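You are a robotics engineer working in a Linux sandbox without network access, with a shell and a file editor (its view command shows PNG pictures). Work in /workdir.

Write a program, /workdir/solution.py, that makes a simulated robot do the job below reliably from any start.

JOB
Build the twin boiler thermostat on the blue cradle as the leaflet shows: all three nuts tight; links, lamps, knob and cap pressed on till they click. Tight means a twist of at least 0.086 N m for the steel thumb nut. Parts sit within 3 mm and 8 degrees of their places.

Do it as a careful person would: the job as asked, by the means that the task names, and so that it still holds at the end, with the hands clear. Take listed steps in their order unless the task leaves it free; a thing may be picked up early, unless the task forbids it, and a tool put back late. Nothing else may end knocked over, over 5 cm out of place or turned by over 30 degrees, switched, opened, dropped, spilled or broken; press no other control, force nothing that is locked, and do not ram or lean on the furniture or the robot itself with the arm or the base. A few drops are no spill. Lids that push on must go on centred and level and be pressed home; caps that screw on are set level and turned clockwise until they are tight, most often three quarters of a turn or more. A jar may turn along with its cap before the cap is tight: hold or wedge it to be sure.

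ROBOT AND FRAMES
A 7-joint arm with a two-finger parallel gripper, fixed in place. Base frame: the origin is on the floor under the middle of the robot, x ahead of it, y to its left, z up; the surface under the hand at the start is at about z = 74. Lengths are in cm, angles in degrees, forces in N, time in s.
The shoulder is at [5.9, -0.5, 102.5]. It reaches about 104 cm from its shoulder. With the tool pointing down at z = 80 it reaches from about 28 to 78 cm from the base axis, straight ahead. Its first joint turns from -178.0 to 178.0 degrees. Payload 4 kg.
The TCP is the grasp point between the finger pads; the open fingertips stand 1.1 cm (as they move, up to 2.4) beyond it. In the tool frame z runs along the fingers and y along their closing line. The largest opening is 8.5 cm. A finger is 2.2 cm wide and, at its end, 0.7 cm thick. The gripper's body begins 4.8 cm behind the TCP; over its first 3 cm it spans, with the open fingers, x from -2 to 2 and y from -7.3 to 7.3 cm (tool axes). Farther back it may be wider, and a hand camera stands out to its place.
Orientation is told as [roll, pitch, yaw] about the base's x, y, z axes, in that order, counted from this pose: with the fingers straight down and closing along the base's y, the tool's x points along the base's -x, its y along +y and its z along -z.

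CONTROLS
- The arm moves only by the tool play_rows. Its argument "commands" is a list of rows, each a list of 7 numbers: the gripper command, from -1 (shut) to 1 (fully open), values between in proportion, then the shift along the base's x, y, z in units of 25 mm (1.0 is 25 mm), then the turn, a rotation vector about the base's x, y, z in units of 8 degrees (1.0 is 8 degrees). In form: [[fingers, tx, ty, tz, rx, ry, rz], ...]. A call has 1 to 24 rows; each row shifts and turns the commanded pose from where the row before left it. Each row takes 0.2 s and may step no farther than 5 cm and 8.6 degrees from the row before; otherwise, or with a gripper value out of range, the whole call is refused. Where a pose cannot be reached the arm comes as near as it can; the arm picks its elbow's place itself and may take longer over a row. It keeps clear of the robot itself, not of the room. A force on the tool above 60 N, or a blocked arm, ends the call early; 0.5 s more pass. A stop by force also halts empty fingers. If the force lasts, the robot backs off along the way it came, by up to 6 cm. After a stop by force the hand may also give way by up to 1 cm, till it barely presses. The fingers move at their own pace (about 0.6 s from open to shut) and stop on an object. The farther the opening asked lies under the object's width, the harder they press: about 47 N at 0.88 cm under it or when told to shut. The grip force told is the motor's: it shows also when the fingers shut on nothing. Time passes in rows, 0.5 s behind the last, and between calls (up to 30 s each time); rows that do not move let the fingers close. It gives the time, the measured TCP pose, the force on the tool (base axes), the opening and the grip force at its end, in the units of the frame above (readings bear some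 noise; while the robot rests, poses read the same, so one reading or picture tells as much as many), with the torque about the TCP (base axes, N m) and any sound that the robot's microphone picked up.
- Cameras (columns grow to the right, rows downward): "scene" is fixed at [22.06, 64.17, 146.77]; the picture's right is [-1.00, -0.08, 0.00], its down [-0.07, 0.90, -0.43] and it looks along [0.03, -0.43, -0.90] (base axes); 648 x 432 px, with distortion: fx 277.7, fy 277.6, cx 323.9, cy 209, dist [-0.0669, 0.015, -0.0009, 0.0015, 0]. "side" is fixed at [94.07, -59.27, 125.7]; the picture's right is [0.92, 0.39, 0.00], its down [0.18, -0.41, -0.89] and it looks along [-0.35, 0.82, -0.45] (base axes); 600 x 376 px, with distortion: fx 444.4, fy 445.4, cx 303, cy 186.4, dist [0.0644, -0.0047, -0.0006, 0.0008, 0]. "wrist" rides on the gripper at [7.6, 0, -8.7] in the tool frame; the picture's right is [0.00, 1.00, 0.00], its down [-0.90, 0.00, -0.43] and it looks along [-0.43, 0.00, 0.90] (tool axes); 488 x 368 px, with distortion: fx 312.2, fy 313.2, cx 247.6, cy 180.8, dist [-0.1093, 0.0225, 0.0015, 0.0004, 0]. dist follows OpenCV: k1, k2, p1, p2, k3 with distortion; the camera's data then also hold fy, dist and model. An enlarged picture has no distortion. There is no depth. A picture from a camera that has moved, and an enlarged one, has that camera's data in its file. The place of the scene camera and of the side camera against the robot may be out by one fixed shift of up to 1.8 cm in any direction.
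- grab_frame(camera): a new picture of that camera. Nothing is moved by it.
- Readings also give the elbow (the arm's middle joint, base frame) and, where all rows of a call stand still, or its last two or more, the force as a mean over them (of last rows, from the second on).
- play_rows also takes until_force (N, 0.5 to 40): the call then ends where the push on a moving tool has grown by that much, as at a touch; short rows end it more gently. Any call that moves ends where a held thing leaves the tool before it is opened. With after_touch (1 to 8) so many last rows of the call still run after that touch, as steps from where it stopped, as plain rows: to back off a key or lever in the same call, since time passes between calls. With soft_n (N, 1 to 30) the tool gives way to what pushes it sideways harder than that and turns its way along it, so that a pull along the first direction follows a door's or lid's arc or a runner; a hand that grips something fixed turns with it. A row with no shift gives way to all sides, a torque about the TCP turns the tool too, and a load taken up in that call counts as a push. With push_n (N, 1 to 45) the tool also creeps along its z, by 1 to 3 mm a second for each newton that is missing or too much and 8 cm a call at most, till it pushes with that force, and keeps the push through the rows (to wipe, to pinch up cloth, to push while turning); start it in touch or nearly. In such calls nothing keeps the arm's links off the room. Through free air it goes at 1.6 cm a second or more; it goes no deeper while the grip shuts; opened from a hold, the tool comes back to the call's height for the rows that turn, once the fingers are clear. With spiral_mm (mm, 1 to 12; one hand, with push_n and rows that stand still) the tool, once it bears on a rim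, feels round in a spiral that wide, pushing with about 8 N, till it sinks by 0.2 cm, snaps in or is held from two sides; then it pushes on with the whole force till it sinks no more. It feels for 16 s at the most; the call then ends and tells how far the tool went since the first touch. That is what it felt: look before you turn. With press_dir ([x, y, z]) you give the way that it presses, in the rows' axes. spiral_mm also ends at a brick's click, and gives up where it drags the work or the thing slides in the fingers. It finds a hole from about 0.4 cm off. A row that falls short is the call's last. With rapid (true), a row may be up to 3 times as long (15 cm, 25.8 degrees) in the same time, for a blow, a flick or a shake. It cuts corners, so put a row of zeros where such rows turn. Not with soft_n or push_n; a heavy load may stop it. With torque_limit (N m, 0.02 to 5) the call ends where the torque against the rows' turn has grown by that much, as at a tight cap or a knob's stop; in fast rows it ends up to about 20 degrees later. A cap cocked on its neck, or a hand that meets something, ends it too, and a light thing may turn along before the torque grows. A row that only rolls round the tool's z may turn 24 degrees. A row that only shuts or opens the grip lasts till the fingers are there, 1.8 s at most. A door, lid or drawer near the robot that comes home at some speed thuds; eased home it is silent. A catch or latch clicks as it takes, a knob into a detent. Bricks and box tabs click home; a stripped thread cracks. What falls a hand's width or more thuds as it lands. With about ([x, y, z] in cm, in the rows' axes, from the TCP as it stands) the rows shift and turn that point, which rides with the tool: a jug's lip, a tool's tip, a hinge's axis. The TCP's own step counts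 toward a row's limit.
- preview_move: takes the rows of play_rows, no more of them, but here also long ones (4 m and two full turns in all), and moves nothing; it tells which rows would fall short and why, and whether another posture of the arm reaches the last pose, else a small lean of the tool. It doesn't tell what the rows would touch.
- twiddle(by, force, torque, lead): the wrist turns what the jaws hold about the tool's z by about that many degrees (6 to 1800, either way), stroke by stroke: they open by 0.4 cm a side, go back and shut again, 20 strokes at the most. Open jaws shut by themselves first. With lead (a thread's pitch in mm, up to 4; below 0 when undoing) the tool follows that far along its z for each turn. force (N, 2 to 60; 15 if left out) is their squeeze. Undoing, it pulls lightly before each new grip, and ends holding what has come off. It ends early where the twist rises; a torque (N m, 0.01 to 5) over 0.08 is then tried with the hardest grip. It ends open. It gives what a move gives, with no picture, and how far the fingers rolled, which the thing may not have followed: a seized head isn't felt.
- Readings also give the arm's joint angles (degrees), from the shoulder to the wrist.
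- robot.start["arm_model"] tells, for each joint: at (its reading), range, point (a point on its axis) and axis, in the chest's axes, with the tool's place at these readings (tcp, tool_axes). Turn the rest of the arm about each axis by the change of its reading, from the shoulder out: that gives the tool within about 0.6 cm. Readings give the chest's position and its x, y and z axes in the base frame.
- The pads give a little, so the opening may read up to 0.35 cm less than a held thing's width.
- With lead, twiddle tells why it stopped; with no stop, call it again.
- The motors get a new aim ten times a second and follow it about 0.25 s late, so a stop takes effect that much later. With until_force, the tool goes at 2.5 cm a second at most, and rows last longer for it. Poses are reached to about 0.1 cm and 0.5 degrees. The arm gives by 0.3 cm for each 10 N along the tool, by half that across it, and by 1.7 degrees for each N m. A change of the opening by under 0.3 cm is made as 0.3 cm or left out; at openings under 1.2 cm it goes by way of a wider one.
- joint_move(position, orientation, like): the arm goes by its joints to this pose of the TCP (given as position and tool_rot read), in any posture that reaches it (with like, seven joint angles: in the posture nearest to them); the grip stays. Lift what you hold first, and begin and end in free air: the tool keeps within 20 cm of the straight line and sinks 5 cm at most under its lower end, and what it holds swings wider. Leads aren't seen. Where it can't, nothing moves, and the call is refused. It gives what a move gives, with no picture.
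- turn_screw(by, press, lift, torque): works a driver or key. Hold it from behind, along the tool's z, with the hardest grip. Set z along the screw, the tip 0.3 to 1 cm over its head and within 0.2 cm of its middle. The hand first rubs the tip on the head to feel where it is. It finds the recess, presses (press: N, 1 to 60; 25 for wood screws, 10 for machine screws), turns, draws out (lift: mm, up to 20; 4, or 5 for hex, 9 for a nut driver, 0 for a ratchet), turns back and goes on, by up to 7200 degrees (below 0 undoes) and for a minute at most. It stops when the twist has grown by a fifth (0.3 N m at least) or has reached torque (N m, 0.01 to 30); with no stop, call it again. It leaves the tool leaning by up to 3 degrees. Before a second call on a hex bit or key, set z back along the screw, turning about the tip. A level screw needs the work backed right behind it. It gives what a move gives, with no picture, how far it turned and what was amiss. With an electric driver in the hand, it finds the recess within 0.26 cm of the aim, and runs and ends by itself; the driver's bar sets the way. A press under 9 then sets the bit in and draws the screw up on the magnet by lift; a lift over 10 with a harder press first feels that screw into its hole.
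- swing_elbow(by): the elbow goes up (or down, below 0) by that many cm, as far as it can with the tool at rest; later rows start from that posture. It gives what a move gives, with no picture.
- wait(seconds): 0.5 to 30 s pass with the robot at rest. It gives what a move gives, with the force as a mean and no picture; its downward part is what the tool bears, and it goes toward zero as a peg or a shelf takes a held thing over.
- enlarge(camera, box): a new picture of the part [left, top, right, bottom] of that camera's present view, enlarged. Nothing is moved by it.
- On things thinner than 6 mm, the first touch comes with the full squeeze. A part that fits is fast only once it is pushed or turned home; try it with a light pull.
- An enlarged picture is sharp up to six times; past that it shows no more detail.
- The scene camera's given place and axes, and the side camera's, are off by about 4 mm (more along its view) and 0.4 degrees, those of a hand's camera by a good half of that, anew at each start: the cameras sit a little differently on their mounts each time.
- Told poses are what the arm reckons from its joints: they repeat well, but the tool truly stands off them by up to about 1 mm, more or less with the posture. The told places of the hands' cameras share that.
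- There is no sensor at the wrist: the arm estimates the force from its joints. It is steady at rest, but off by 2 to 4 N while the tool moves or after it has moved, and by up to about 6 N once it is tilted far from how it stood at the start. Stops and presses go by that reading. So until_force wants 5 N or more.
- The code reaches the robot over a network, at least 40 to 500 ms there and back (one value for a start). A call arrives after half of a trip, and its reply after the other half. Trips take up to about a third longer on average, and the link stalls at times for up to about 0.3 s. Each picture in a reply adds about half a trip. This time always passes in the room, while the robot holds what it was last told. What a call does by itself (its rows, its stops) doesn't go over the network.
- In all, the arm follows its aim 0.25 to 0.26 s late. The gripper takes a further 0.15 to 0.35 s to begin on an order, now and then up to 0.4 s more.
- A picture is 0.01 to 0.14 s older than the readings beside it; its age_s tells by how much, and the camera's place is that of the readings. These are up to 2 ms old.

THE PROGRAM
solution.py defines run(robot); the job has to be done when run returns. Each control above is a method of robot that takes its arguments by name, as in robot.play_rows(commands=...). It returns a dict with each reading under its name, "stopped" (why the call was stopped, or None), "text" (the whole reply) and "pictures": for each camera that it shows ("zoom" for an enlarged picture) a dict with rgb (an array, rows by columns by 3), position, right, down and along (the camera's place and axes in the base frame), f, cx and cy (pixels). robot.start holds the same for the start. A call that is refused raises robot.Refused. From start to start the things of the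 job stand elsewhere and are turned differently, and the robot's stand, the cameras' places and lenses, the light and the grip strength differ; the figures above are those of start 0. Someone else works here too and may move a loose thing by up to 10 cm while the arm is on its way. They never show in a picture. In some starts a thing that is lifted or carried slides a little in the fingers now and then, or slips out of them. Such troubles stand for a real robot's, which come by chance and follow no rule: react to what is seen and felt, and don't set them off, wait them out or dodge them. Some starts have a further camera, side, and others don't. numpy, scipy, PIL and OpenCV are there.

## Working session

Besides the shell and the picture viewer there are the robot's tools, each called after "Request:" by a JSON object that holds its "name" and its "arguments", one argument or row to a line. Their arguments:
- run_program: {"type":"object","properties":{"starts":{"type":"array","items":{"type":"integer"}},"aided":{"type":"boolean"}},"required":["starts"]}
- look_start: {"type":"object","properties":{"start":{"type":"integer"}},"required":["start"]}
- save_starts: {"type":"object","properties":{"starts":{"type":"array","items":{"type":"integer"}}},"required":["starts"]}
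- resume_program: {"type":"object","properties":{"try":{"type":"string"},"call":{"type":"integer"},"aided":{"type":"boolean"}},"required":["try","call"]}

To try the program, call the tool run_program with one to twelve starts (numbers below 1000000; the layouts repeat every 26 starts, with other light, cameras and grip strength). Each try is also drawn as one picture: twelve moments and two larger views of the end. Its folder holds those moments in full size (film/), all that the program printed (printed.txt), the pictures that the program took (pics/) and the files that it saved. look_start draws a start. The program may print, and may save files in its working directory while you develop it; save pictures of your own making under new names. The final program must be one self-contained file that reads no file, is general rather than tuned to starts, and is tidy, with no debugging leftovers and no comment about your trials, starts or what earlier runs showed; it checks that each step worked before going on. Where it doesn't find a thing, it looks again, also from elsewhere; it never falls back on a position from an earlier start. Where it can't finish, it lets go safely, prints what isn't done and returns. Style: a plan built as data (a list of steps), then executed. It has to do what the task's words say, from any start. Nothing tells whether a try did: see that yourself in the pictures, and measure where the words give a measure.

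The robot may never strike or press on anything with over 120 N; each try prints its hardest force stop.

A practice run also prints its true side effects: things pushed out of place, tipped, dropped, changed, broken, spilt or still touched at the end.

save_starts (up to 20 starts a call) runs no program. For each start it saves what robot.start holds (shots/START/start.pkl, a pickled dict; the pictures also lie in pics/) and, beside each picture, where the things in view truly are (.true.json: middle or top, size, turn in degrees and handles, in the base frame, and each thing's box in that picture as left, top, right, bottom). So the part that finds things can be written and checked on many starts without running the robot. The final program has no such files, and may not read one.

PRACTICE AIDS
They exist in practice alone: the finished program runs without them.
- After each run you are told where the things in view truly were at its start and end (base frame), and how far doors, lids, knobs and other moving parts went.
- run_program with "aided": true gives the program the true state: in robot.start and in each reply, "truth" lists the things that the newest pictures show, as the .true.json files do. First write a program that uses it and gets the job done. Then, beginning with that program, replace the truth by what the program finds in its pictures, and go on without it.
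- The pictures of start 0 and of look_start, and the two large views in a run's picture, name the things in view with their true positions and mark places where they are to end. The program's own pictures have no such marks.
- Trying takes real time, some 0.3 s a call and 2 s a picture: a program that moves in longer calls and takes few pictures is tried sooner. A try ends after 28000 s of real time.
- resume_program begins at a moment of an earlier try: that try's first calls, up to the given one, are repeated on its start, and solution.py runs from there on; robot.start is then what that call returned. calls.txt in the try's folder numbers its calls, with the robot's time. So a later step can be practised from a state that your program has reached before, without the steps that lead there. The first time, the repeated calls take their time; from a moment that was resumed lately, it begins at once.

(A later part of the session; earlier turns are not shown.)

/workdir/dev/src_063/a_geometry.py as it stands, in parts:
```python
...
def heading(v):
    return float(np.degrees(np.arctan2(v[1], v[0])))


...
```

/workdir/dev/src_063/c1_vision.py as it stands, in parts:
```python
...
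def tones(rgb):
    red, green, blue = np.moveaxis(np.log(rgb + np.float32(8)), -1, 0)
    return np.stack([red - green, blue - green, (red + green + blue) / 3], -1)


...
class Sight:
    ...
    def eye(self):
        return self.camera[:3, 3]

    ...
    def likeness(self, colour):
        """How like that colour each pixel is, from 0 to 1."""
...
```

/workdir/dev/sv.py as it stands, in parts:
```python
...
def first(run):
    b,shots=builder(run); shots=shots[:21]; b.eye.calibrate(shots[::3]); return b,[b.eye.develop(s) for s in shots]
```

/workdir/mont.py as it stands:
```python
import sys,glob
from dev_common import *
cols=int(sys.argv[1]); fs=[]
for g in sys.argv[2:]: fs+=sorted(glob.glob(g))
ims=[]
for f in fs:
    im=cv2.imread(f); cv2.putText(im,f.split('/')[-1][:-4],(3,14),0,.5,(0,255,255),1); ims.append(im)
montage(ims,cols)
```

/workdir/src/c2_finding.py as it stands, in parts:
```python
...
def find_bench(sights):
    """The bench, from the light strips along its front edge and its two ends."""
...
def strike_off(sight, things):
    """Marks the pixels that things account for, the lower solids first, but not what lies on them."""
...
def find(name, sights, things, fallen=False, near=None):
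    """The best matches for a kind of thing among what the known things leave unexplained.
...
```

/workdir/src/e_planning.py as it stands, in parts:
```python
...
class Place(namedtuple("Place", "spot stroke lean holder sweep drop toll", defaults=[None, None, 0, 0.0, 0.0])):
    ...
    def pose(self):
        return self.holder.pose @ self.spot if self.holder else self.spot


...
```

```bash
cd /workdir; ls runs/071_start77/pics | head -50 | tr '\n' ' '; python3 mont.py 4 $(ls runs/071_start77/pics/*zoom.png | head -21 | awk 'NR%3==1') runs/071_start77/pics/000_scene.png; cat src/c2_finding.py
```

```text
000_scene.json 000_scene.png 000_side.json 000_side.png 000_wrist.json 000_wrist.png 006_zoom.json 006_zoom.png 007_zoom.json 007_zoom.png 008_zoom.json 008_zoom.png 011_zoom.json 011_zoom.png 012_zoom.json 012_zoom.png 013_zoom.json 013_zoom.png 015_zoom.json 015_zoom.png 016_zoom.json 016_zoom.png 017_zoom.json 017_zoom.png 020_zoom.json 020_zoom.png 021_zoom.json 021_zoom.png 022_zoom.json 022_zoom.png 024_zoom.json 024_zoom.png 025_zoom.json 025_zoom.png 026_zoom.json 026_zoom.png 029_zoom.json 029_zoom.png 030_zoom.json 030_zoom.png 031_zoom.json 031_zoom.png 034_zoom.json 034_zoom.png 035_zoom.json 035_zoom.png 036_zoom.json 036_zoom.png 039_zoom.json 039_zoom.png 

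# ---------------------------------------------------------------------------------------------
# Finding things in a set of pictures
# ---------------------------------------------------------------------------------------------
FOUND = 0.33         # the least quality of a match that is taken for the thing
FAIR = 0.43          # the least quality with which a known thing counts as still there
CLEAR = 0.6          # the quality that leaves no doubt
BENCH_SIDE = 45      # the bearing at which the bench stands, roughly
LYING = ("control", "limiter", "sleeve")
STRIPS = ([block("cream", (x, x + 10), (-0.6, 1.8), (-0.1, 0)) for x in range(-60, 60, 10)]
          + [block("cream", (58.2 * s, 60.6 * s), (y, y + 10), (-0.1, 0)) for s in BOTH for y in range(0, 70, 10)])


def find_bench(sights):
    """The bench, from the light strips along its front edge and its two ends."""
    step, half = 0.4, SHAPES["bench"].high[0] - 0.6
    xs, ys = np.arange(-100, 100, step), np.arange(15, 80, step)
    grid, span = np.dstack([*np.meshgrid(xs, ys), np.zeros((len(ys), len(xs)))]), round(2 * half / step)

    def ridges(light):
        return np.nan_to_num(light - np.maximum(np.roll(light, 3, 0), np.roll(light, -3, 0))).clip(0).mean(1)

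    options = []
    for yaw in range(BENCH_SIDE - 105, BENCH_SIDE - 75):
        T = shift(z=TABLE) @ turn(Z, yaw)
        seen = sum(s.read(s.open.astype(np.float32), apply(T, grid)) for s in sights)
        light = sum(s.read(s.tones[..., 2] * s.open, apply(T, grid)) for s in sights)
        light = light / np.where(seen > 0.9, seen, np.nan)
        front, ends = ridges(light), ridges(light.T)
        ends = ends[:-span] + ends[span:]
        options.append((front.max() + ends.max(), T @ shift(xs[ends.argmax()] + half, ys[front.argmax()] - 0.6)))
    return Thing("bench", max(options, key=lambda option: option[0])[1])


def silhouette(sight, solids, T):
    mask = np.zeros(sight.size[::-1], np.uint8)
    for solid in solids:
        points = apply(T, solid.points)
        if sight.depth(points).min() > 0.5:
            cv2.fillConvexPoly(mask, cv2.convexHull(sight.project(points).round().astype(np.int32)), 1)
    return mask


def grown(mask, pixels):
    return cv2.dilate(mask, np.ones((2 * pixels + 1,) * 2, np.uint8)) > 0


def fringe(sight, thing):
    """By how many pixels a thing's outline may be off."""
    return int(np.clip(0.12 * sight.f / max(sight.depth(thing.middle), 5), 2, 8))


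def steel_on_top(sight, solid, T):
    """Grey patches on a white solid's top that are darker than the rest of it, and wider than print."""
    lid = Solid(solid.colour, [solid.rings[-1]] * 2)
    top, light = sight.open & (silhouette(sight, [lid], T) > 0), sight.tones[..., 2]
    if not top.any():
        return top
    grey = np.uint8(top & (light < np.percentile(light[top], 60) - 0.08) & (sight.likeness("steel") > 0.3))
    for operation, size in ((cv2.MORPH_CLOSE, 0.6), (cv2.MORPH_OPEN, 0.9)):
        pixels = int(size * sight.f / max(sight.depth(apply(T, lid.points)).mean(), 5)) | 1
        grey = cv2.morphologyEx(grey, operation, cv2.getStructuringElement(cv2.MORPH_ELLIPSE, (pixels, pixels)))
    return grey > 0


def strike_off(sight, things):
    """Marks the pixels that things account for, the lower solids first, but not what lies on them."""
    solids = [(thing, solid) for thing in things for solid in (STRIPS if thing.name == "bench" else thing.shape.solids)]
    for thing, solid in sorted(solids, key=lambda pair: apply(pair[0].pose, pair[1].points)[:, 2].max()):
        mask = silhouette(sight, [solid], thing.pose)
        if mask.any():
            if thing.built_in and thing.decks and solid is thing.shape.solids[0]:
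                sight.unexplained[sight.open & (mask > 0)] = 1
            mask = grown(mask, fringe(sight, thing))
            if thing.name == "hood" and solid.colour == "white":
                mask &= ~steel_on_top(sight, solid, thing.pose)
            sight.unexplained[mask & (sight.likeness(solid.colour) > 0.3) if thing.decks else mask] = 0


@functools.lru_cache(maxsize=None)
def plan_view(name, k):
    """A resting thing from above, about the middle of its main colour: pose, points, colours and a ring round it."""
    shape, T = SHAPES[name], rests(name)[k].pose
    points, normals, colours = shape.skin
    eye = np.array([3.0, -8.0, 45.0])
    points = apply(T, points)
    share = (colours[:, None] == colours).mean(1)
    facing = (unit(eye - points) * (normals @ T[:3, :3].T)).sum(1)
    seen = facing * share / share.max() > np.arange(len(points)) % 20 / 20
    seen = np.flatnonzero(seen & ~shape.hides(T, points, eye) & (points[:, 2] < 12))[:50]
    points, colours = points[seen], colours[seen]
    main = shape.solids[0].colour if shape.solids[0].colour in colours else colours[0]
    anchor = points[colours == main].mean(0) * [1, 1, 0]
    corners = apply(T, shape.points)
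    corners = corners[corners[:, 2] < 12]
    corners = corners[cv2.convexHull(corners[:, :2].astype(np.float32), returnPoints=False).ravel()]
    corners = np.vstack([corners, corners[:1]])
    way = np.r_[0, np.linalg.norm(np.diff(corners[:, :2], axis=0), axis=1).cumsum()]
    ring = np.array([np.interp(np.linspace(0, way[-1], 30, endpoint=False), way, c) for c in corners.T]).T
    ring += unit(np.cross(np.roll(ring, -1, axis=0) - np.roll(ring, 1, axis=0), Z)) * (0.3 + 0.04 * shape.radius)
    return moved(T, -anchor), points - anchor, colours, main, ring[~shape.hides(T, ring, eye)] - anchor


def spots(sights, colour, z, size, step):
    """Places at height z where the pictures show patches of a colour that are about that size."""
    found = []
    for sight in sights:
        blur = 0.5 * size * sight.f / (sight.eye[2] - z)
        patches = cv2.blur(sight.likeness(colour) * sight.unexplained, (int(3 * blur) + 1,) * 2)
        skip = int(blur / 4) + 1
        found.append(sight.on_level(np.argwhere(patches[::skip, ::skip] > 0.25)[:, ::-1] * skip, z))
    found = np.concatenate(found)
    found = found[np.unique((found[:, :2] / step).round() @ [1, 1e4], return_index=True)[1]]
    return found[np.linalg.norm((found - SHOULDER)[:, :2], axis=1) < 105][:30000]


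def hunches(name, sights, things, fallen, near):
    """Rough poses at which the pictures show a thing's colours: a few for each of the likeliest places."""
    shape, kind = SHAPES[name], KINDS[name]
    decks = [(z, t) for t in (things if kind.pinches else things[:1]) for z in t.decks]
    poses, scores = [], []
    for k in range(1, len(rests(name))) if fallen else range(1 + (name in LYING)):
        rest, points, colours, main, ring = plan_view(name, k)
        key, step = points[colours == main], max(0.25, shape.radius / 10)
        layers = [{c: s.evidence(c) for c in {*colours}} for s in sights]
        strange = [s.unexplained * (1 - s.likeness("bench")) for s in sights]

        def score(seeds, yaw):
            inside, outside = (np.float32(seeds)[:, None] + np.float32(apply(turn(Z, yaw), p)) for p in (points, ring))
            total, views = np.zeros(len(seeds)), np.ones(len(seeds))
            for s, layer, odd in zip(sights, layers, strange):
                k = s.shows(seeds, -s.f * shape.radius / 40)
                if k.any():
                    total[k] += sum(s.read(layer[c], inside[k][:, colours == c]).sum(1) for c in layer) / len(points)
                    total[k] -= (0.7 * s.read(layer[main], outside[k]).clip(0) + 0.3 * s.read(odd, outside[k])).mean(1)
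                    views[k] += s.read(s.unexplained, inside[k]).mean(1)
            return total / np.sqrt(views)

        seeds = []
        for level, deck in decks:
            found = spots(sights, main, level + key[:, 2].mean(), key[:, :2].std(0).min(), step) * [1, 1, 0] + level * Z
            seeds.append(found[deck.shape.distance(apply(inv(deck.pose), found)) < 0.2])
        seeds = np.concatenate(seeds)
        for t in things if kind.pinches else ():
            seeds = seeds[t.shape.distance(apply(inv(t.pose), seeds + 0.15 * Z)) > 0]
        seeds = seeds if near is None else seeds[np.linalg.norm((seeds - near)[:, :2], axis=1) < shape.radius + 3]
        period = 360 if abs(rest[2, 2]) < 0.99 or not kind.pinches else 360 / kind.fold if kind.fold else 1
        yaws = [yaw for yaw in np.arange(0, period, 8 if shape.radius > 8 else 20)
                if len(seeds) and (kind.pinches or abs(wrap(yaw + 90 - BENCH_SIDE)) < 70)]
        if len(seeds) > 400:
            seeds = seeds[np.argsort(-np.maximum.reduce([score(seeds, yaw) for yaw in yaws[::2]]))[:400]]
        for yaw in yaws:
            worth = score(seeds, yaw)
            for i in np.argsort(-worth)[:40]:
                if worth[i] > -0.05:
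                    poses.append(moved(turn(Z, yaw) @ rest, seeds[i]))
                    scores.append(worth[i])
    poses = np.array([poses[i] for i in np.argsort(scores)[::-1]]).reshape(-1, 4, 4)
    places = apply(poses, shape.middle[None])[:, 0] / min(shape.radius, 6)
    looks = np.c_[poses[:, :3, 2], poses[:, 2, :2] ** 2, poses[:, :3, 0] * (kind.fold == 1)]
    chosen = []
    for i, most in zip(spaced(places, 0.9, 4), (7, 2, 2, 1)):
        here = np.linalg.norm(places - places[i], axis=1) < 0.45
        chosen += list(poses[here][spaced(looks[here], 0.7, most)])
    docked = [rack.pose @ shift(x, 0, z) @ turn(Z, yaw) for rack in things if rack.name == "rack"
              for x, z in RACK_HOLES.get(name, ()) for yaw in (range(0, 360 // kind.fold, 45) if kind.fold else [0])]
    return chosen + [T for T in docked if not fallen and any(
        s.read(s.evidence(shape.solids[0].colour), apply(T, shape.skin[0])[None]).clip(0).mean() > 0.02
        for s in sights)]


def best_views(shape, T, sights, most=3):
    """The sharpest pictures of a thing, one from each place."""
    points = apply(T, shape.skin[0][:60])[None]
    worth = [s.read(s.open.astype(np.float32), points).mean() ** 2 * s.f / s.depth(points[0]).mean() for s in sights]
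    ranked = [sights[i] for i in np.argsort(worth)[::-1] if worth[i] > 0.1 * max(worth)]
    return [ranked[i] for i in spaced(np.array([s.eye for s in ranked]), 1, most)]


def find_either_way(name, T, sights, leeway, others):
    """Finds a thing's pose; the hood's two ends differ in little but colour, so it is tried both ways round."""
    fit = find_pose(SHAPES[name], T, sights, leeway, others)
    if name == "hood":
        turned = fit_pose(SHAPES[name], fit.pose @ turn(Z, 180), sights, leeway, others)
        return turned if turned.quality > fit.quality + 0.015 else fit
    return fit


def standing_out(thing, sights):
    """Near 1 where a thing covers something new, and has the bench or known things all round it."""
    inside, around = [], []
    for sight in sights:
        mask = silhouette(sight, thing.shape.solids, thing.pose)
        core, near, far = (grown(mask, k * fringe(sight, thing)) for k in range(3))
        inside.append(sight.unexplained[core & sight.open])
        around.append(np.maximum(sight.likeness("bench"), 1 - sight.unexplained)[far & ~near & sight.open])
    inside, around = np.concatenate(inside), np.concatenate(around)
    return float(np.sqrt(inside.mean() * around.mean())) if len(inside) and len(around) else 0.0


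def find(name, sights, things, fallen=False, near=None):
    """The best matches for a kind of thing among what the known things leave unexplained.

    A thing that may have fallen is sought on any of its sides, and failing that, at a slant.
    A match counts less where it would lie inside another loose thing.
    """
    shape, kind = SHAPES[name], KINDS[name]
    loose = [(t.shape, t.pose) for t in things if t.kind.pinches and not t.built_in]
    widest = [s for s in sights if not any(o.f < s.f and norm(o.eye - s.eye) < 1 for o in sights)]
    guesses = [T for way in {False, fallen} for T in hunches(name, widest, things, way, near)]
    reach, matches = 0.3 + shape.radius / 10, []
    for lean in [6 if name in LYING[:2] else 1.0 if kind.pinches else 0.1] + [20] * (fallen and bool(kind.pinches)):
        if any(fit.quality > CLEAR for fit in matches):
            break
        for T in guesses:
            views, spin = best_views(shape, T, sights), 12 if kind.fold or T[2, 2] < 0.9 else 0.01
            rise = max(shape.radius / 3 - 2, 0) * (lean // 20)
            leeway = Leeway([reach, reach, min(0.15 + lean / 12, 0.8) + rise, lean, lean, spin])
            fit = find_either_way(name, moved(T, 2 * rise * Z), views, leeway, bodies(things))
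            if fit.quality > 0.2 and inland(apply(fit.pose, shape.middle), things) > -0.5:
                inside = any(gap((shape, fit.pose), other, 0) < -0.5 for other in loose)
                worth = standing_out(Thing(name, fit.pose), views) * (1 - lean // 20 / 10) * (1 - 0.35 * inside)
                matches.append(fit._replace(quality=fit.quality * worth))
    return sorted(matches, key=lambda fit: -fit.quality)
```

View /workdir/v.png

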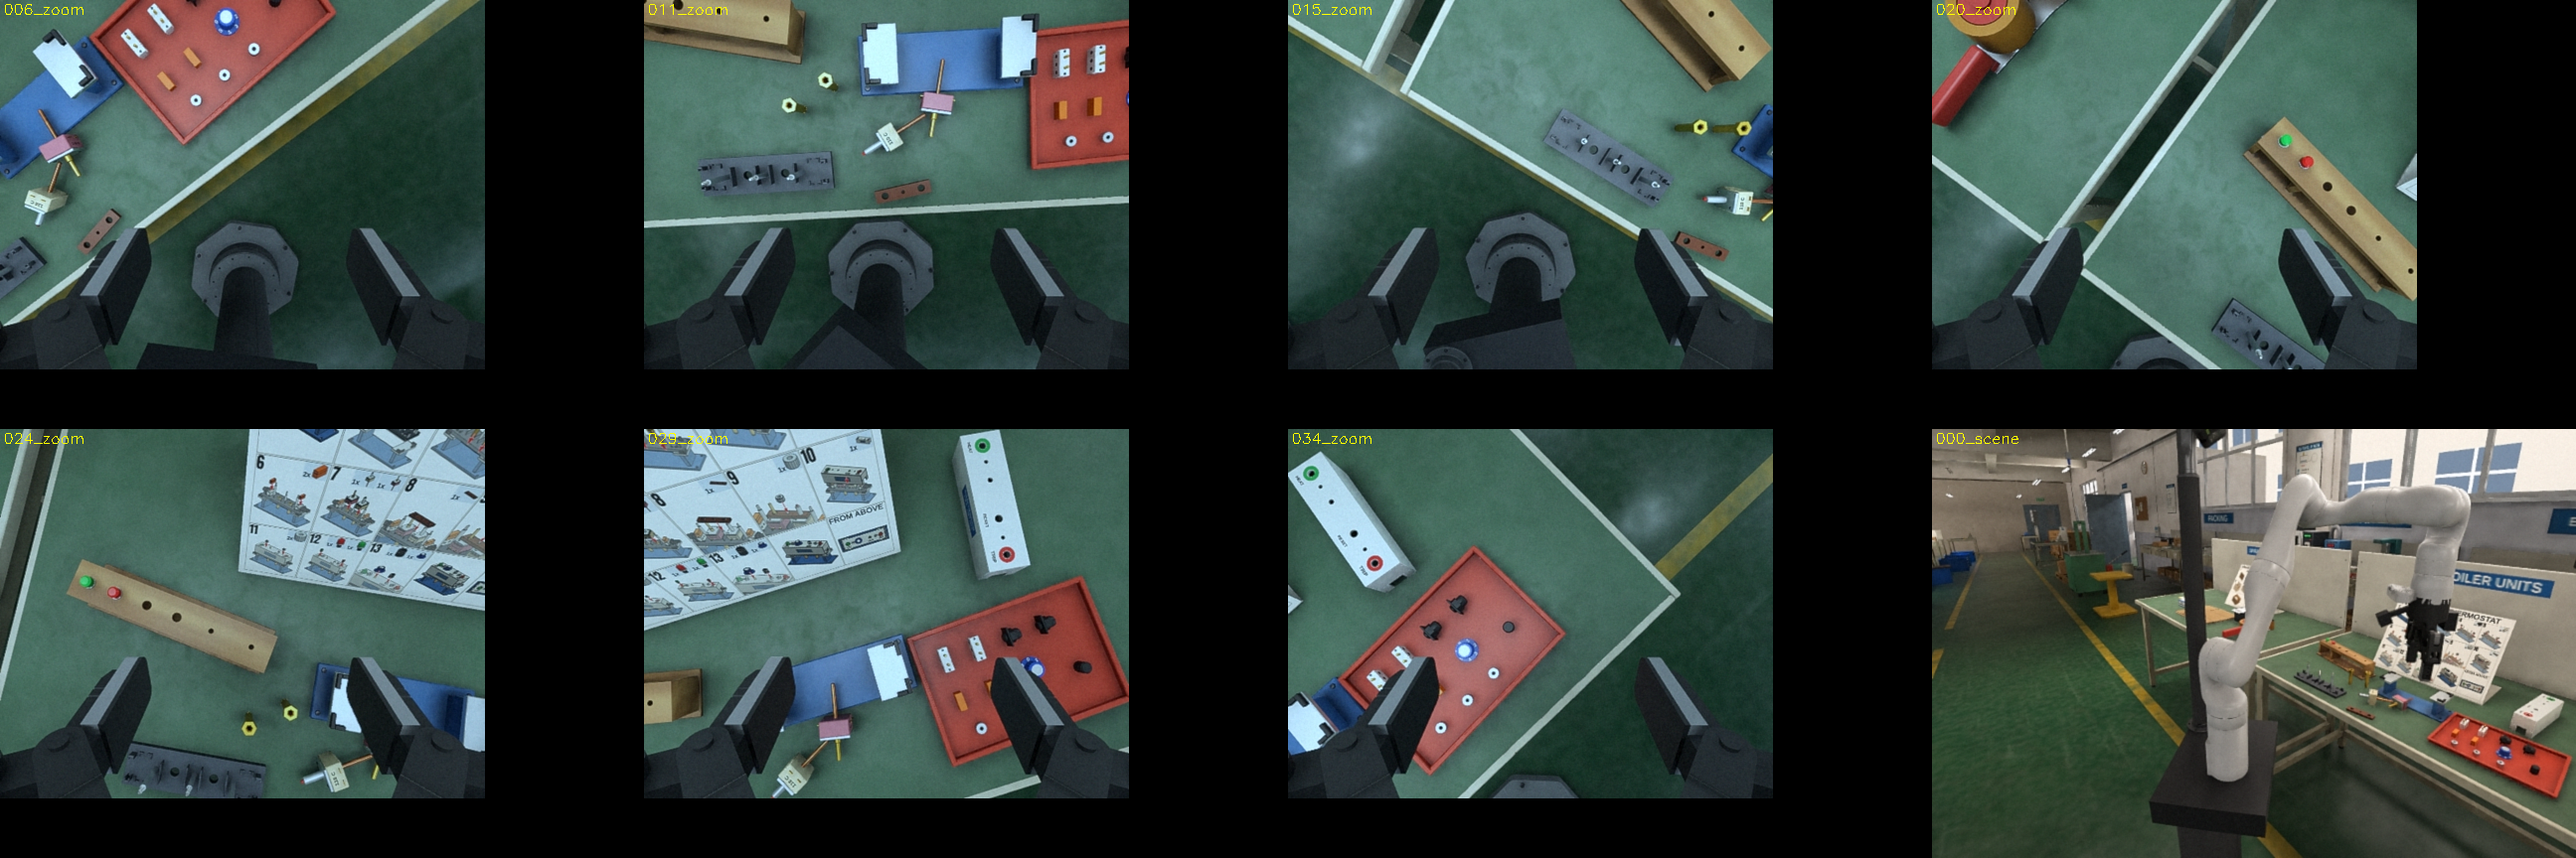

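```bash
cd /workdir; cat dev/sv.py; cat dev/c67.py | head -30; cat src/c1_vision.py
```

```text
"""Offline: the first survey of a run, from its pics folder."""
from dev.lib import *
import types
def pic(f):
    d=json.load(open(f[:-4]+'.json')); d['rgb']=cv2.imread(f)[...,::-1].copy(); return d
MOUNT=None
def builder(run):
    run=glob.glob(f'/workdir/runs/{run}')[0]; w=pic(run+'/pics/000_wrist.png'); n=int(run.split('start')[-1])
    S=pickle.load(open('/workdir/shots/2/start.pkl','rb')); mount=inv(tool_pose(S))@camera_pose(S['pictures']['wrist'])
    st=glob.glob(run+'/state_*.pkl')
    if st: mount=pickle.load(open(st[0],'rb'))['eye']['mount']
    b=Builder(types.SimpleNamespace(start=S,Refused=RuntimeError)); b.eye.mount=mount; b.eye.lens=w
    Z=[pic(f) for f in sorted(glob.glob(run+'/pics/*_zoom.png'))]
    return b,[(p,camera_pose(p)@inv(mount),8.5) for p in Z]
def first(run):
    b,shots=builder(run); shots=shots[:21]; b.eye.calibrate(shots[::3]); return b,[b.eye.develop(s) for s in shots]
from dev.sv import *
import time, os
b,shots=builder('063_start67'); b.eye.calibrate(shots[:21:3])
names=[os.path.basename(f)[:3] for f in sorted(glob.glob('/workdir/runs/063_start67/pics/*_zoom.png'))]
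if not os.path.exists('/workdir/dev/c67.pkl'):
    sights=[b.eye.develop(s) for s in shots[:21]]
    b.things=[find_bench(sights[::3])]; b.take_stock(sights,True)
    pickle.dump([(t.name,t.pose) for t in b.things],open('/workdir/dev/c67.pkl','wb'))
def reset(*but):
    b.things=[Thing(n,T) for n,T in pickle.load(open('/workdir/dev/c67.pkl','rb')) if n not in but]; b.mirages=[]
def S(n): return b.eye.develop(shots[names.index('%03d'%n)])
if __name__=='__main__':
    reset()
    for t in b.things: print(t.name,t.pose[:3,3].round(1),round(heading(t.pose[:2,0]),1),t.pose[2,2].round(2))
    print(b.eye.cast)
# ---------------------------------------------------------------------------------------------
# Pictures, and fitting shapes to their edges
# ---------------------------------------------------------------------------------------------
# A colour runs from a pale to a deep tint, each the logarithm of red and of blue over green,
# and has a range of log brightness.
COLOURS = {
    "bench": ((-0.1, -0.17), (-0.25, -0.3), 3.7, 5.2), "blue": ((-0.15, 0.15), (-0.55, 0.45), 3.5, 5.1),
    "navy": ((-0.03, 0.27), (-0.55, 0.8), 3.5, 5.3), "red": ((0.6, -0.14), (1.6, -0.33), 3.6, 5.1),
    "wood": ((0.25, -0.36), (0.38, -0.6), 3.8, 5.3), "white": ((0, 0), (0.05, -0.05), 4.7, 5.6),
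    "steel": ((0, 0), (0.1, -0.03), 4.3, 5.6), "dark": ((-0.02, -0.02), (0.02, 0), 3.5, 4.9),
    "black": ((0.03, -0.03), (0.35, -0.08), 2.5, 4.2), "brass": ((0.06, -0.45), (0.2, -1.2), 3.6, 5.4),
    "copper": ((0.25, -0.33), (0.5, -0.6), 3.9, 5.2), "pink": ((0.28, 0.03), (0.58, 0.12), 4.1, 5.3),
    "cream": ((0.04, -0.17), (0.1, -0.3), 4.5, 5.5), "brown": ((0.22, -0.18), (0.55, -0.38), 3.7, 5.0),
    "orange": ((0.48, -0.52), (0.9, -1.15), 3.7, 5.2), "green": ((-0.48, -0.42), (-1.7, -1.07), 3.8, 5.4),
}
USUAL_BENCH = (-0.17, -0.26)


def tones(rgb):
    red, green, blue = np.moveaxis(np.log(rgb + np.float32(8)), -1, 0)
    return np.stack([red - green, blue - green, (red + green + blue) / 3], -1)


def colour_cast(rgb):
    """How far the bench's green is off its usual tone."""
    pixels = tones(rgb).reshape(-1, 3)
    off = pixels[pixels[:, 2] > 4.2, :2] - USUAL_BENCH
    near = np.linalg.norm(off, axis=1) < 0.15
    return np.median(off[near], axis=0) if near.sum() > 1000 else np.zeros(2)


class Sight:
    """A picture without distortion, with the pose of its camera (right, down, along)."""

    def __init__(self, picture, camera, cover=(), cast=(0, 0)):
        self.rgb = picture["rgb"]
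        self.tones = tones(cv2.GaussianBlur(self.rgb.astype(np.float32), (0, 0), 0.7)) - np.float32([*cast, 0])
        self.f, self.centre = picture["f"], np.array([picture["cx"], picture["cy"]])
        self.size = np.array(self.rgb.shape[1::-1])
        self.camera, self.cover = camera, list(cover)
        self.matrix = np.array([[self.f, 0, picture["cx"]], [0, self.f, picture["cy"]], [0, 0, 1]]) @ inv(camera)[:3]
        self.layers = {}
        self.open = np.ones(self.rgb.shape[:2], bool)
        for shape, T in self.cover:
            self.open &= ~grown(silhouette(self, shape.solids, T), 3)
        self.unexplained = self.open.astype(np.float32)

    @property
    def eye(self):
        return self.camera[:3, 3]

    def depth(self, points):
        return (np.asarray(points) - self.eye) @ self.camera[:3, 2]

    def project(self, points):
        points = np.asarray(points)
        if not points.size:
            return points[..., :2]
        return cv2.perspectiveTransform(points.reshape(1, -1, 3), self.matrix).reshape(*points.shape[:-1], 2)

    def shows(self, points, border=2):
        pixels = self.project(points)
        return ((pixels >= border) & (pixels < self.size - 1 - border)).all(-1)

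    def rays(self, pixels):
        flat = (np.asarray(pixels, float) - self.centre) / self.f
        return np.concatenate([flat, np.ones_like(flat[..., :1])], -1) @ self.camera[:3, :3].T

    def on_level(self, pixels, z):
        rays = self.rays(pixels)
        return self.eye + rays * ((z - self.eye[2]) / np.minimum(rays[..., 2], -1e-3))[..., None]

    def likeness(self, colour):
        """How like that colour each pixel is, from 0 to 1."""
        if colour not in self.layers:
            pale, deep, darkest, brightest = map(np.float32, COLOURS[colour])
            tint, light = self.tones[..., :2] - pale, self.tones[..., 2]
            nearest = (tint @ (deep - pale) / norm(deep - pale) ** 2).clip(0, 1)[..., None] * (deep - pale)
            slack = 0.04 + 0.09 * np.linalg.norm(pale + nearest, axis=-1)
            misfit = ((tint - nearest) ** 2).sum(-1) / slack ** 2
            misfit += ((light - light.clip(darkest, brightest)) / 0.15) ** 2
            glare = (light > 5.35) * (colour in ("brass", "copper", "cream"))
            if colour == "black":
                glare = (light < 4.9) & ((self.tones[..., :2] ** 2).sum(-1) < 0.01)
            self.layers[colour] = np.maximum(1 / (1 + (misfit / 3) ** 3), 0.55 * glare).astype(np.float32)
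        return self.layers[colour]

    def read(self, layer, points):
        """A layer's values where rows of points show; zero outside the picture."""
        return cv2.remap(layer, self.project(points.astype(np.float32)), None, cv2.INTER_LINEAR)

    def evidence(self, colour):
        """What speaks for (above 0) or against something new of that colour at each pixel."""
        return self.unexplained * (self.likeness(colour) - np.float32(0.35))

    def gradients(self, level):
        """Colour gradients as (cos, sin) of the doubled angle times the squared strength."""
        if level not in self.layers:
            image = self.rgb.astype(np.float32)
            for _ in range(level):
                image = cv2.pyrDown(image)
            image = cv2.GaussianBlur(image, (0, 0), 0.6 if level else 1.0)
            scale = 1 / np.sqrt(cv2.GaussianBlur(image, (0, 0), 4) + 15)
            gx, gy = (cv2.Scharr(image, -1, *d) * scale / 32 for d in ((1, 0), (0, 1)))
            self.layers[level] = np.dstack([(gx * gx - gy * gy).sum(2), 2 * (gx * gy).sum(2)])
        return self.layers[level]

    def edge_strength(self, pixels, normals, level):
        """The strength (0 to 1) of an edge across each normal, at rows of pixels, one for each normal."""
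        found = cv2.remap(self.gradients(level), (pixels / 2 ** level).astype(np.float32), None, cv2.INTER_LINEAR)
        nx, ny = normals.T.astype(np.float32)
        across = found[..., 0] * (nx * nx - ny * ny) + found[..., 1] * (2 * nx * ny)
        strength = np.sqrt(np.maximum(2 * across - np.hypot(found[..., 0], found[..., 1]), 0))
        return strength / (strength + 0.35)

    def nearest_edges(self, pixels, normals, width, level):
        """The offset (pixels) along each normal of the likeliest edge, and its strength."""
        steps = np.arange(-int(2 * width) - 1, int(2 * width) + 2)
        line = self.edge_strength(pixels + 2 ** level * steps[:, None, None] * normals, normals, level).T
        left, mid, right, steps = line[:, :-2], line[:, 1:-1], line[:, 2:], steps[1:-1]
        worth = np.where((mid >= left) & (mid > right), mid * np.exp(-0.5 * (steps / width) ** 2), 0)
        rows, best = np.arange(len(mid)), worth.argmax(1)
        left, mid, right = left[rows, best], mid[rows, best], right[rows, best]
        fine = np.clip(0.5 * (left - right) / np.minimum(left - 2 * mid + right, -1e-6), -0.5, 0.5)
        return (steps[best] + fine) * 2 ** level, np.where(worth[rows, best] > 0, mid, 0)


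def unhidden(points, sight, others):
    seen = sight.shows(points)
    for shape, T in list(others) + sight.cover:
        if seen.any():
            seen[seen] = ~shape.hides(T, points[seen], sight.eye)
    return seen


Outline = namedtuple("Outline", "points pixels normals slopes weight")


def outline(shape, T, sight, others=(), count=500):
    """Points on the visible edges; slopes tell how a point's shift moves it along its normal."""
    a, b, n1, n2 = shape.edges.transpose(1, 0, 2)
    to_eye = apply(inv(T), sight.eye) - a
    front1, front2 = (n1 * to_eye).sum(1) > 0, (n2 * to_eye).sum(1) > 0
    weight = np.where(front1 != front2, shape.rim_weight, shape.face_weight * front1)
    edge = np.flatnonzero(weight)
    a, b = apply(T, a[edge]), apply(T, b[edge])
    span = sight.project(b) - sight.project(a)
    length = np.minimum(np.linalg.norm(span, axis=1), 3000)
    ends = np.cumsum(length)
    marks = np.arange(1.0, ends[-1], np.clip(ends[-1] / (2 * count), 2.5, 12))
    k = np.searchsorted(ends, marks)
    share = 1 - (ends[k] - marks) / length[k]
    points = a[k] + share[:, None] * (b - a)[k]
    seen = unhidden(points, sight, [(shape, T)] + list(others))
    k, points = k[seen], points[seen]
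    pixels, normals = sight.project(points), unit(span[k]) @ [[0, 1], [-1, 0]]
    slopes = np.c_[sight.f * normals, -(normals * (pixels - sight.centre)).sum(1)]
    slopes = slopes @ sight.camera[:3, :3].T / sight.depth(points)[:, None]
    return Outline(points, pixels, normals, slopes, weight[edge[k]])


def surface(shape, T, sight, others=()):
    """Points (own frame) spread over what shows of a shape, and their colours; also the share that shows."""
    points, normals, colours = shape.skin
    facing = (unit(apply(inv(T), sight.eye) - points) * normals).sum(1) * (0.7 + 0.3 * normals @ T[2, :3])
    facing = facing > np.arange(len(points)) % 10 / 10 + 0.05
    points, colours = points[facing], colours[facing]
    seen = unhidden(apply(T, points), sight, [(shape, T)] + list(others))
    return points[seen], colours[seen], seen.mean()


def colour_match(sight, points, colours):
    """The sum of the likenesses, for each row of points."""
    return sum(sight.read(sight.likeness(c), points[:, colours == c]).sum(1) for c in set(colours))


# How far a pose may be off: shifts (cm) along the axes, then turns (degrees) about them.
Leeway = namedtuple("Leeway", "sigma axes", defaults=[np.eye(3)])
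Fit = namedtuple("Fit", "pose quality support shown")


def search_pose(shape, T, sights, leeway, others=(), rounds=5):
    """Finds the pose roughly, by drawing poses and narrowing in on those that match best."""
    dice, sigma, pivot = np.random.default_rng(1), np.array(leeway.sigma, float), apply(T, shape.middle)
    mean, spread = np.zeros(6), np.eye(6)
    for _ in range(rounds):
        now = stepped(T, mean * sigma, leeway.axes, pivot)[0]
        views = [(s, outline(shape, now, s, others, 150), *surface(shape, now, s, others)[:2]) for s in sights]
        views = [view for view in views if len(view[1].points) > 5 and len(view[2]) > 5]
        if not views:
            break
        for _ in range(2):
            draws = dice.multivariate_normal(mean, spread, 200)
            poses = stepped(T, draws * sigma, leeway.axes, pivot)
            edges, colour = 0, 0
            for sight, rim, points, colours in views:
                pixels = sight.project(apply(poses @ inv(now), rim.points))
                blur = min(np.median(pixels.std(0)) / 2, np.ptp(rim.pixels, axis=0).min() / 12)
                level = int(np.log2(np.clip(blur, 1, 8)))
                edges += sight.edge_strength(pixels, rim.normals, level) @ rim.weight
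                colour += colour_match(sight, apply(poses, points), colours)
            worth = (edges / sum(v[1].weight.sum() for v in views) + colour / sum(len(v[2]) for v in views)
                     - 0.004 * (draws ** 2).sum(1))
            best = draws[np.argsort(-worth)[:20]]
            spread = 0.7 * (best - mean).T @ (best - mean) / len(best) + 0.15 * spread
            mean = best.mean(0)
    return stepped(T, mean * sigma, leeway.axes, pivot)[0]


def fit_pose(shape, T, sights, leeway, others=(), start=None):
    """Settles the pose on the nearest edges, within the leeway about T; it may start from elsewhere.

    The shape may show a little larger or smaller than it is, which makes a seventh unknown.
    """
    pivot, prior = apply(T, shape.middle), np.diag(1 / np.r_[leeway.sigma, 0.02 / shape.radius] ** 2)
    now = T if start is None else start
    for width in (4, 3, 2, 2, 1.5):
        rows = []
        middle = apply(now, shape.middle)
        for sight in sights:
            rim = outline(shape, now, sight, others)
            if len(rim.points) > 5:
                scale = sight.f / sight.depth(middle)
                level = int(width * scale > 150)
                offsets, strength = sight.nearest_edges(rim.pixels, rim.normals, width, level)
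                blur = np.hypot(0.3 * width * 2 ** level, 0.008 * scale)
                arms = rim.points - middle
                slopes = np.c_[rim.slopes @ leeway.axes, np.radians(np.cross(arms, rim.slopes)) @ leeway.axes,
                               (arms * rim.slopes).sum(1)]
                rows.append(np.c_[slopes / blur, offsets / blur, strength, rim.weight])
        if not rows:
            return Fit(T, 0.0, 0.0, 0.0)
        slopes, (offsets, strength, weight) = np.vstack(rows)[:, :7], np.vstack(rows)[:, 7:].T
        gone = np.r_[(middle - pivot) @ leeway.axes, turn_between(T, now) @ leeway.axes, 0]
        trust = strength ** 2 * weight * min(1, 60 / weight.sum())
        step = np.zeros(7)
        for _ in range(5):
            weighted = slopes.T * trust / (1 + ((offsets - slopes @ step) / 1.5) ** 2) ** 2
            step = np.linalg.solve(weighted @ slopes + prior, weighted @ offsets - prior @ gone)
        now = stepped(now, step[:6], leeway.axes, middle)[0]
    support = weight @ (np.minimum(strength / 0.5, 1) / (1 + ((offsets - slopes @ step) / 2) ** 4)) / weight.sum()
    faces = [(s, *surface(shape, now, s, others)) for s in sights]
    colour = sum(np.sum(colour_match(s, apply(now, p)[None], c)) for s, p, c, _ in faces)
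    colour /= max(sum(len(face[1]) for face in faces), 1)
    return Fit(now, float(np.sqrt(support * colour)), support, max(face[3] for face in faces))


def find_pose(shape, T, sights, leeway, others=()):
    return fit_pose(shape, T, sights, leeway, others, search_pose(shape, T, sights, leeway, others))


def camera_error(shots):
    """The hand camera's true pose in its told frame, from where pictures show the open pads."""
    sights = [Sight(picture, inv(tool) @ camera_pose(picture)) for picture, tool in shots]
    seen = find_pose(Shape(pads(OPEN)), np.eye(4), sights, Leeway([0.25, 0.25, 0.3, 0.1, 0.03, 0.15]))
    return inv(sights[0].camera) @ inv(seen.pose) @ sights[0].camera
```

```bash
cd /workdir; cat > dev/c77.py <<'E'
from dev.sv import *
b,sights=first('071_start77')
print('cast',b.eye.cast)
bench=find_bench(sights[::3]); print('bench',bench.pose[:3,3].round(1),heading(bench.pose[:2,0]))
b.things=[bench]
for s in sights: strike_off(s,b.things)
print([(round(f.quality,2),round(f.support,2),f.pose[:3,3].round(1)) for f in find('cradle',sights,b.things)])
s=sights[3]; raw=tones(s.rgb)
print('bench tone',np.median(raw[120:150,60:120].reshape(-1,3),0), 'blue', np.median(raw[40:55,265:290].reshape(-1,3),0),'white',np.median(raw[40:65,230:245].reshape(-1,3),0), 'plate',np.median(raw[158:190,70:180].reshape(-1,3),0))
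ims=[s.rgb[...,::-1]]+[cv2.cvtColor((255*s.likeness(c)).astype(np.uint8),8) for c in ('bench','blue','white')]
cv2.imwrite('v.png',np.hstack(ims))
E
time python3 -m dev.c77
```

```text
cast [0.04 0.04]
bench [43.1 21.9 74. ] -45.0
[]
bench tone [-0.36 -0.09  4.75] blue [-0.41  0.36  4.92] white [-0.22  0.01  5.49] plate [-0.2   0.13  4.58]
real	0m4.481s
user	0m4.226s
sys	0m0.220s
```

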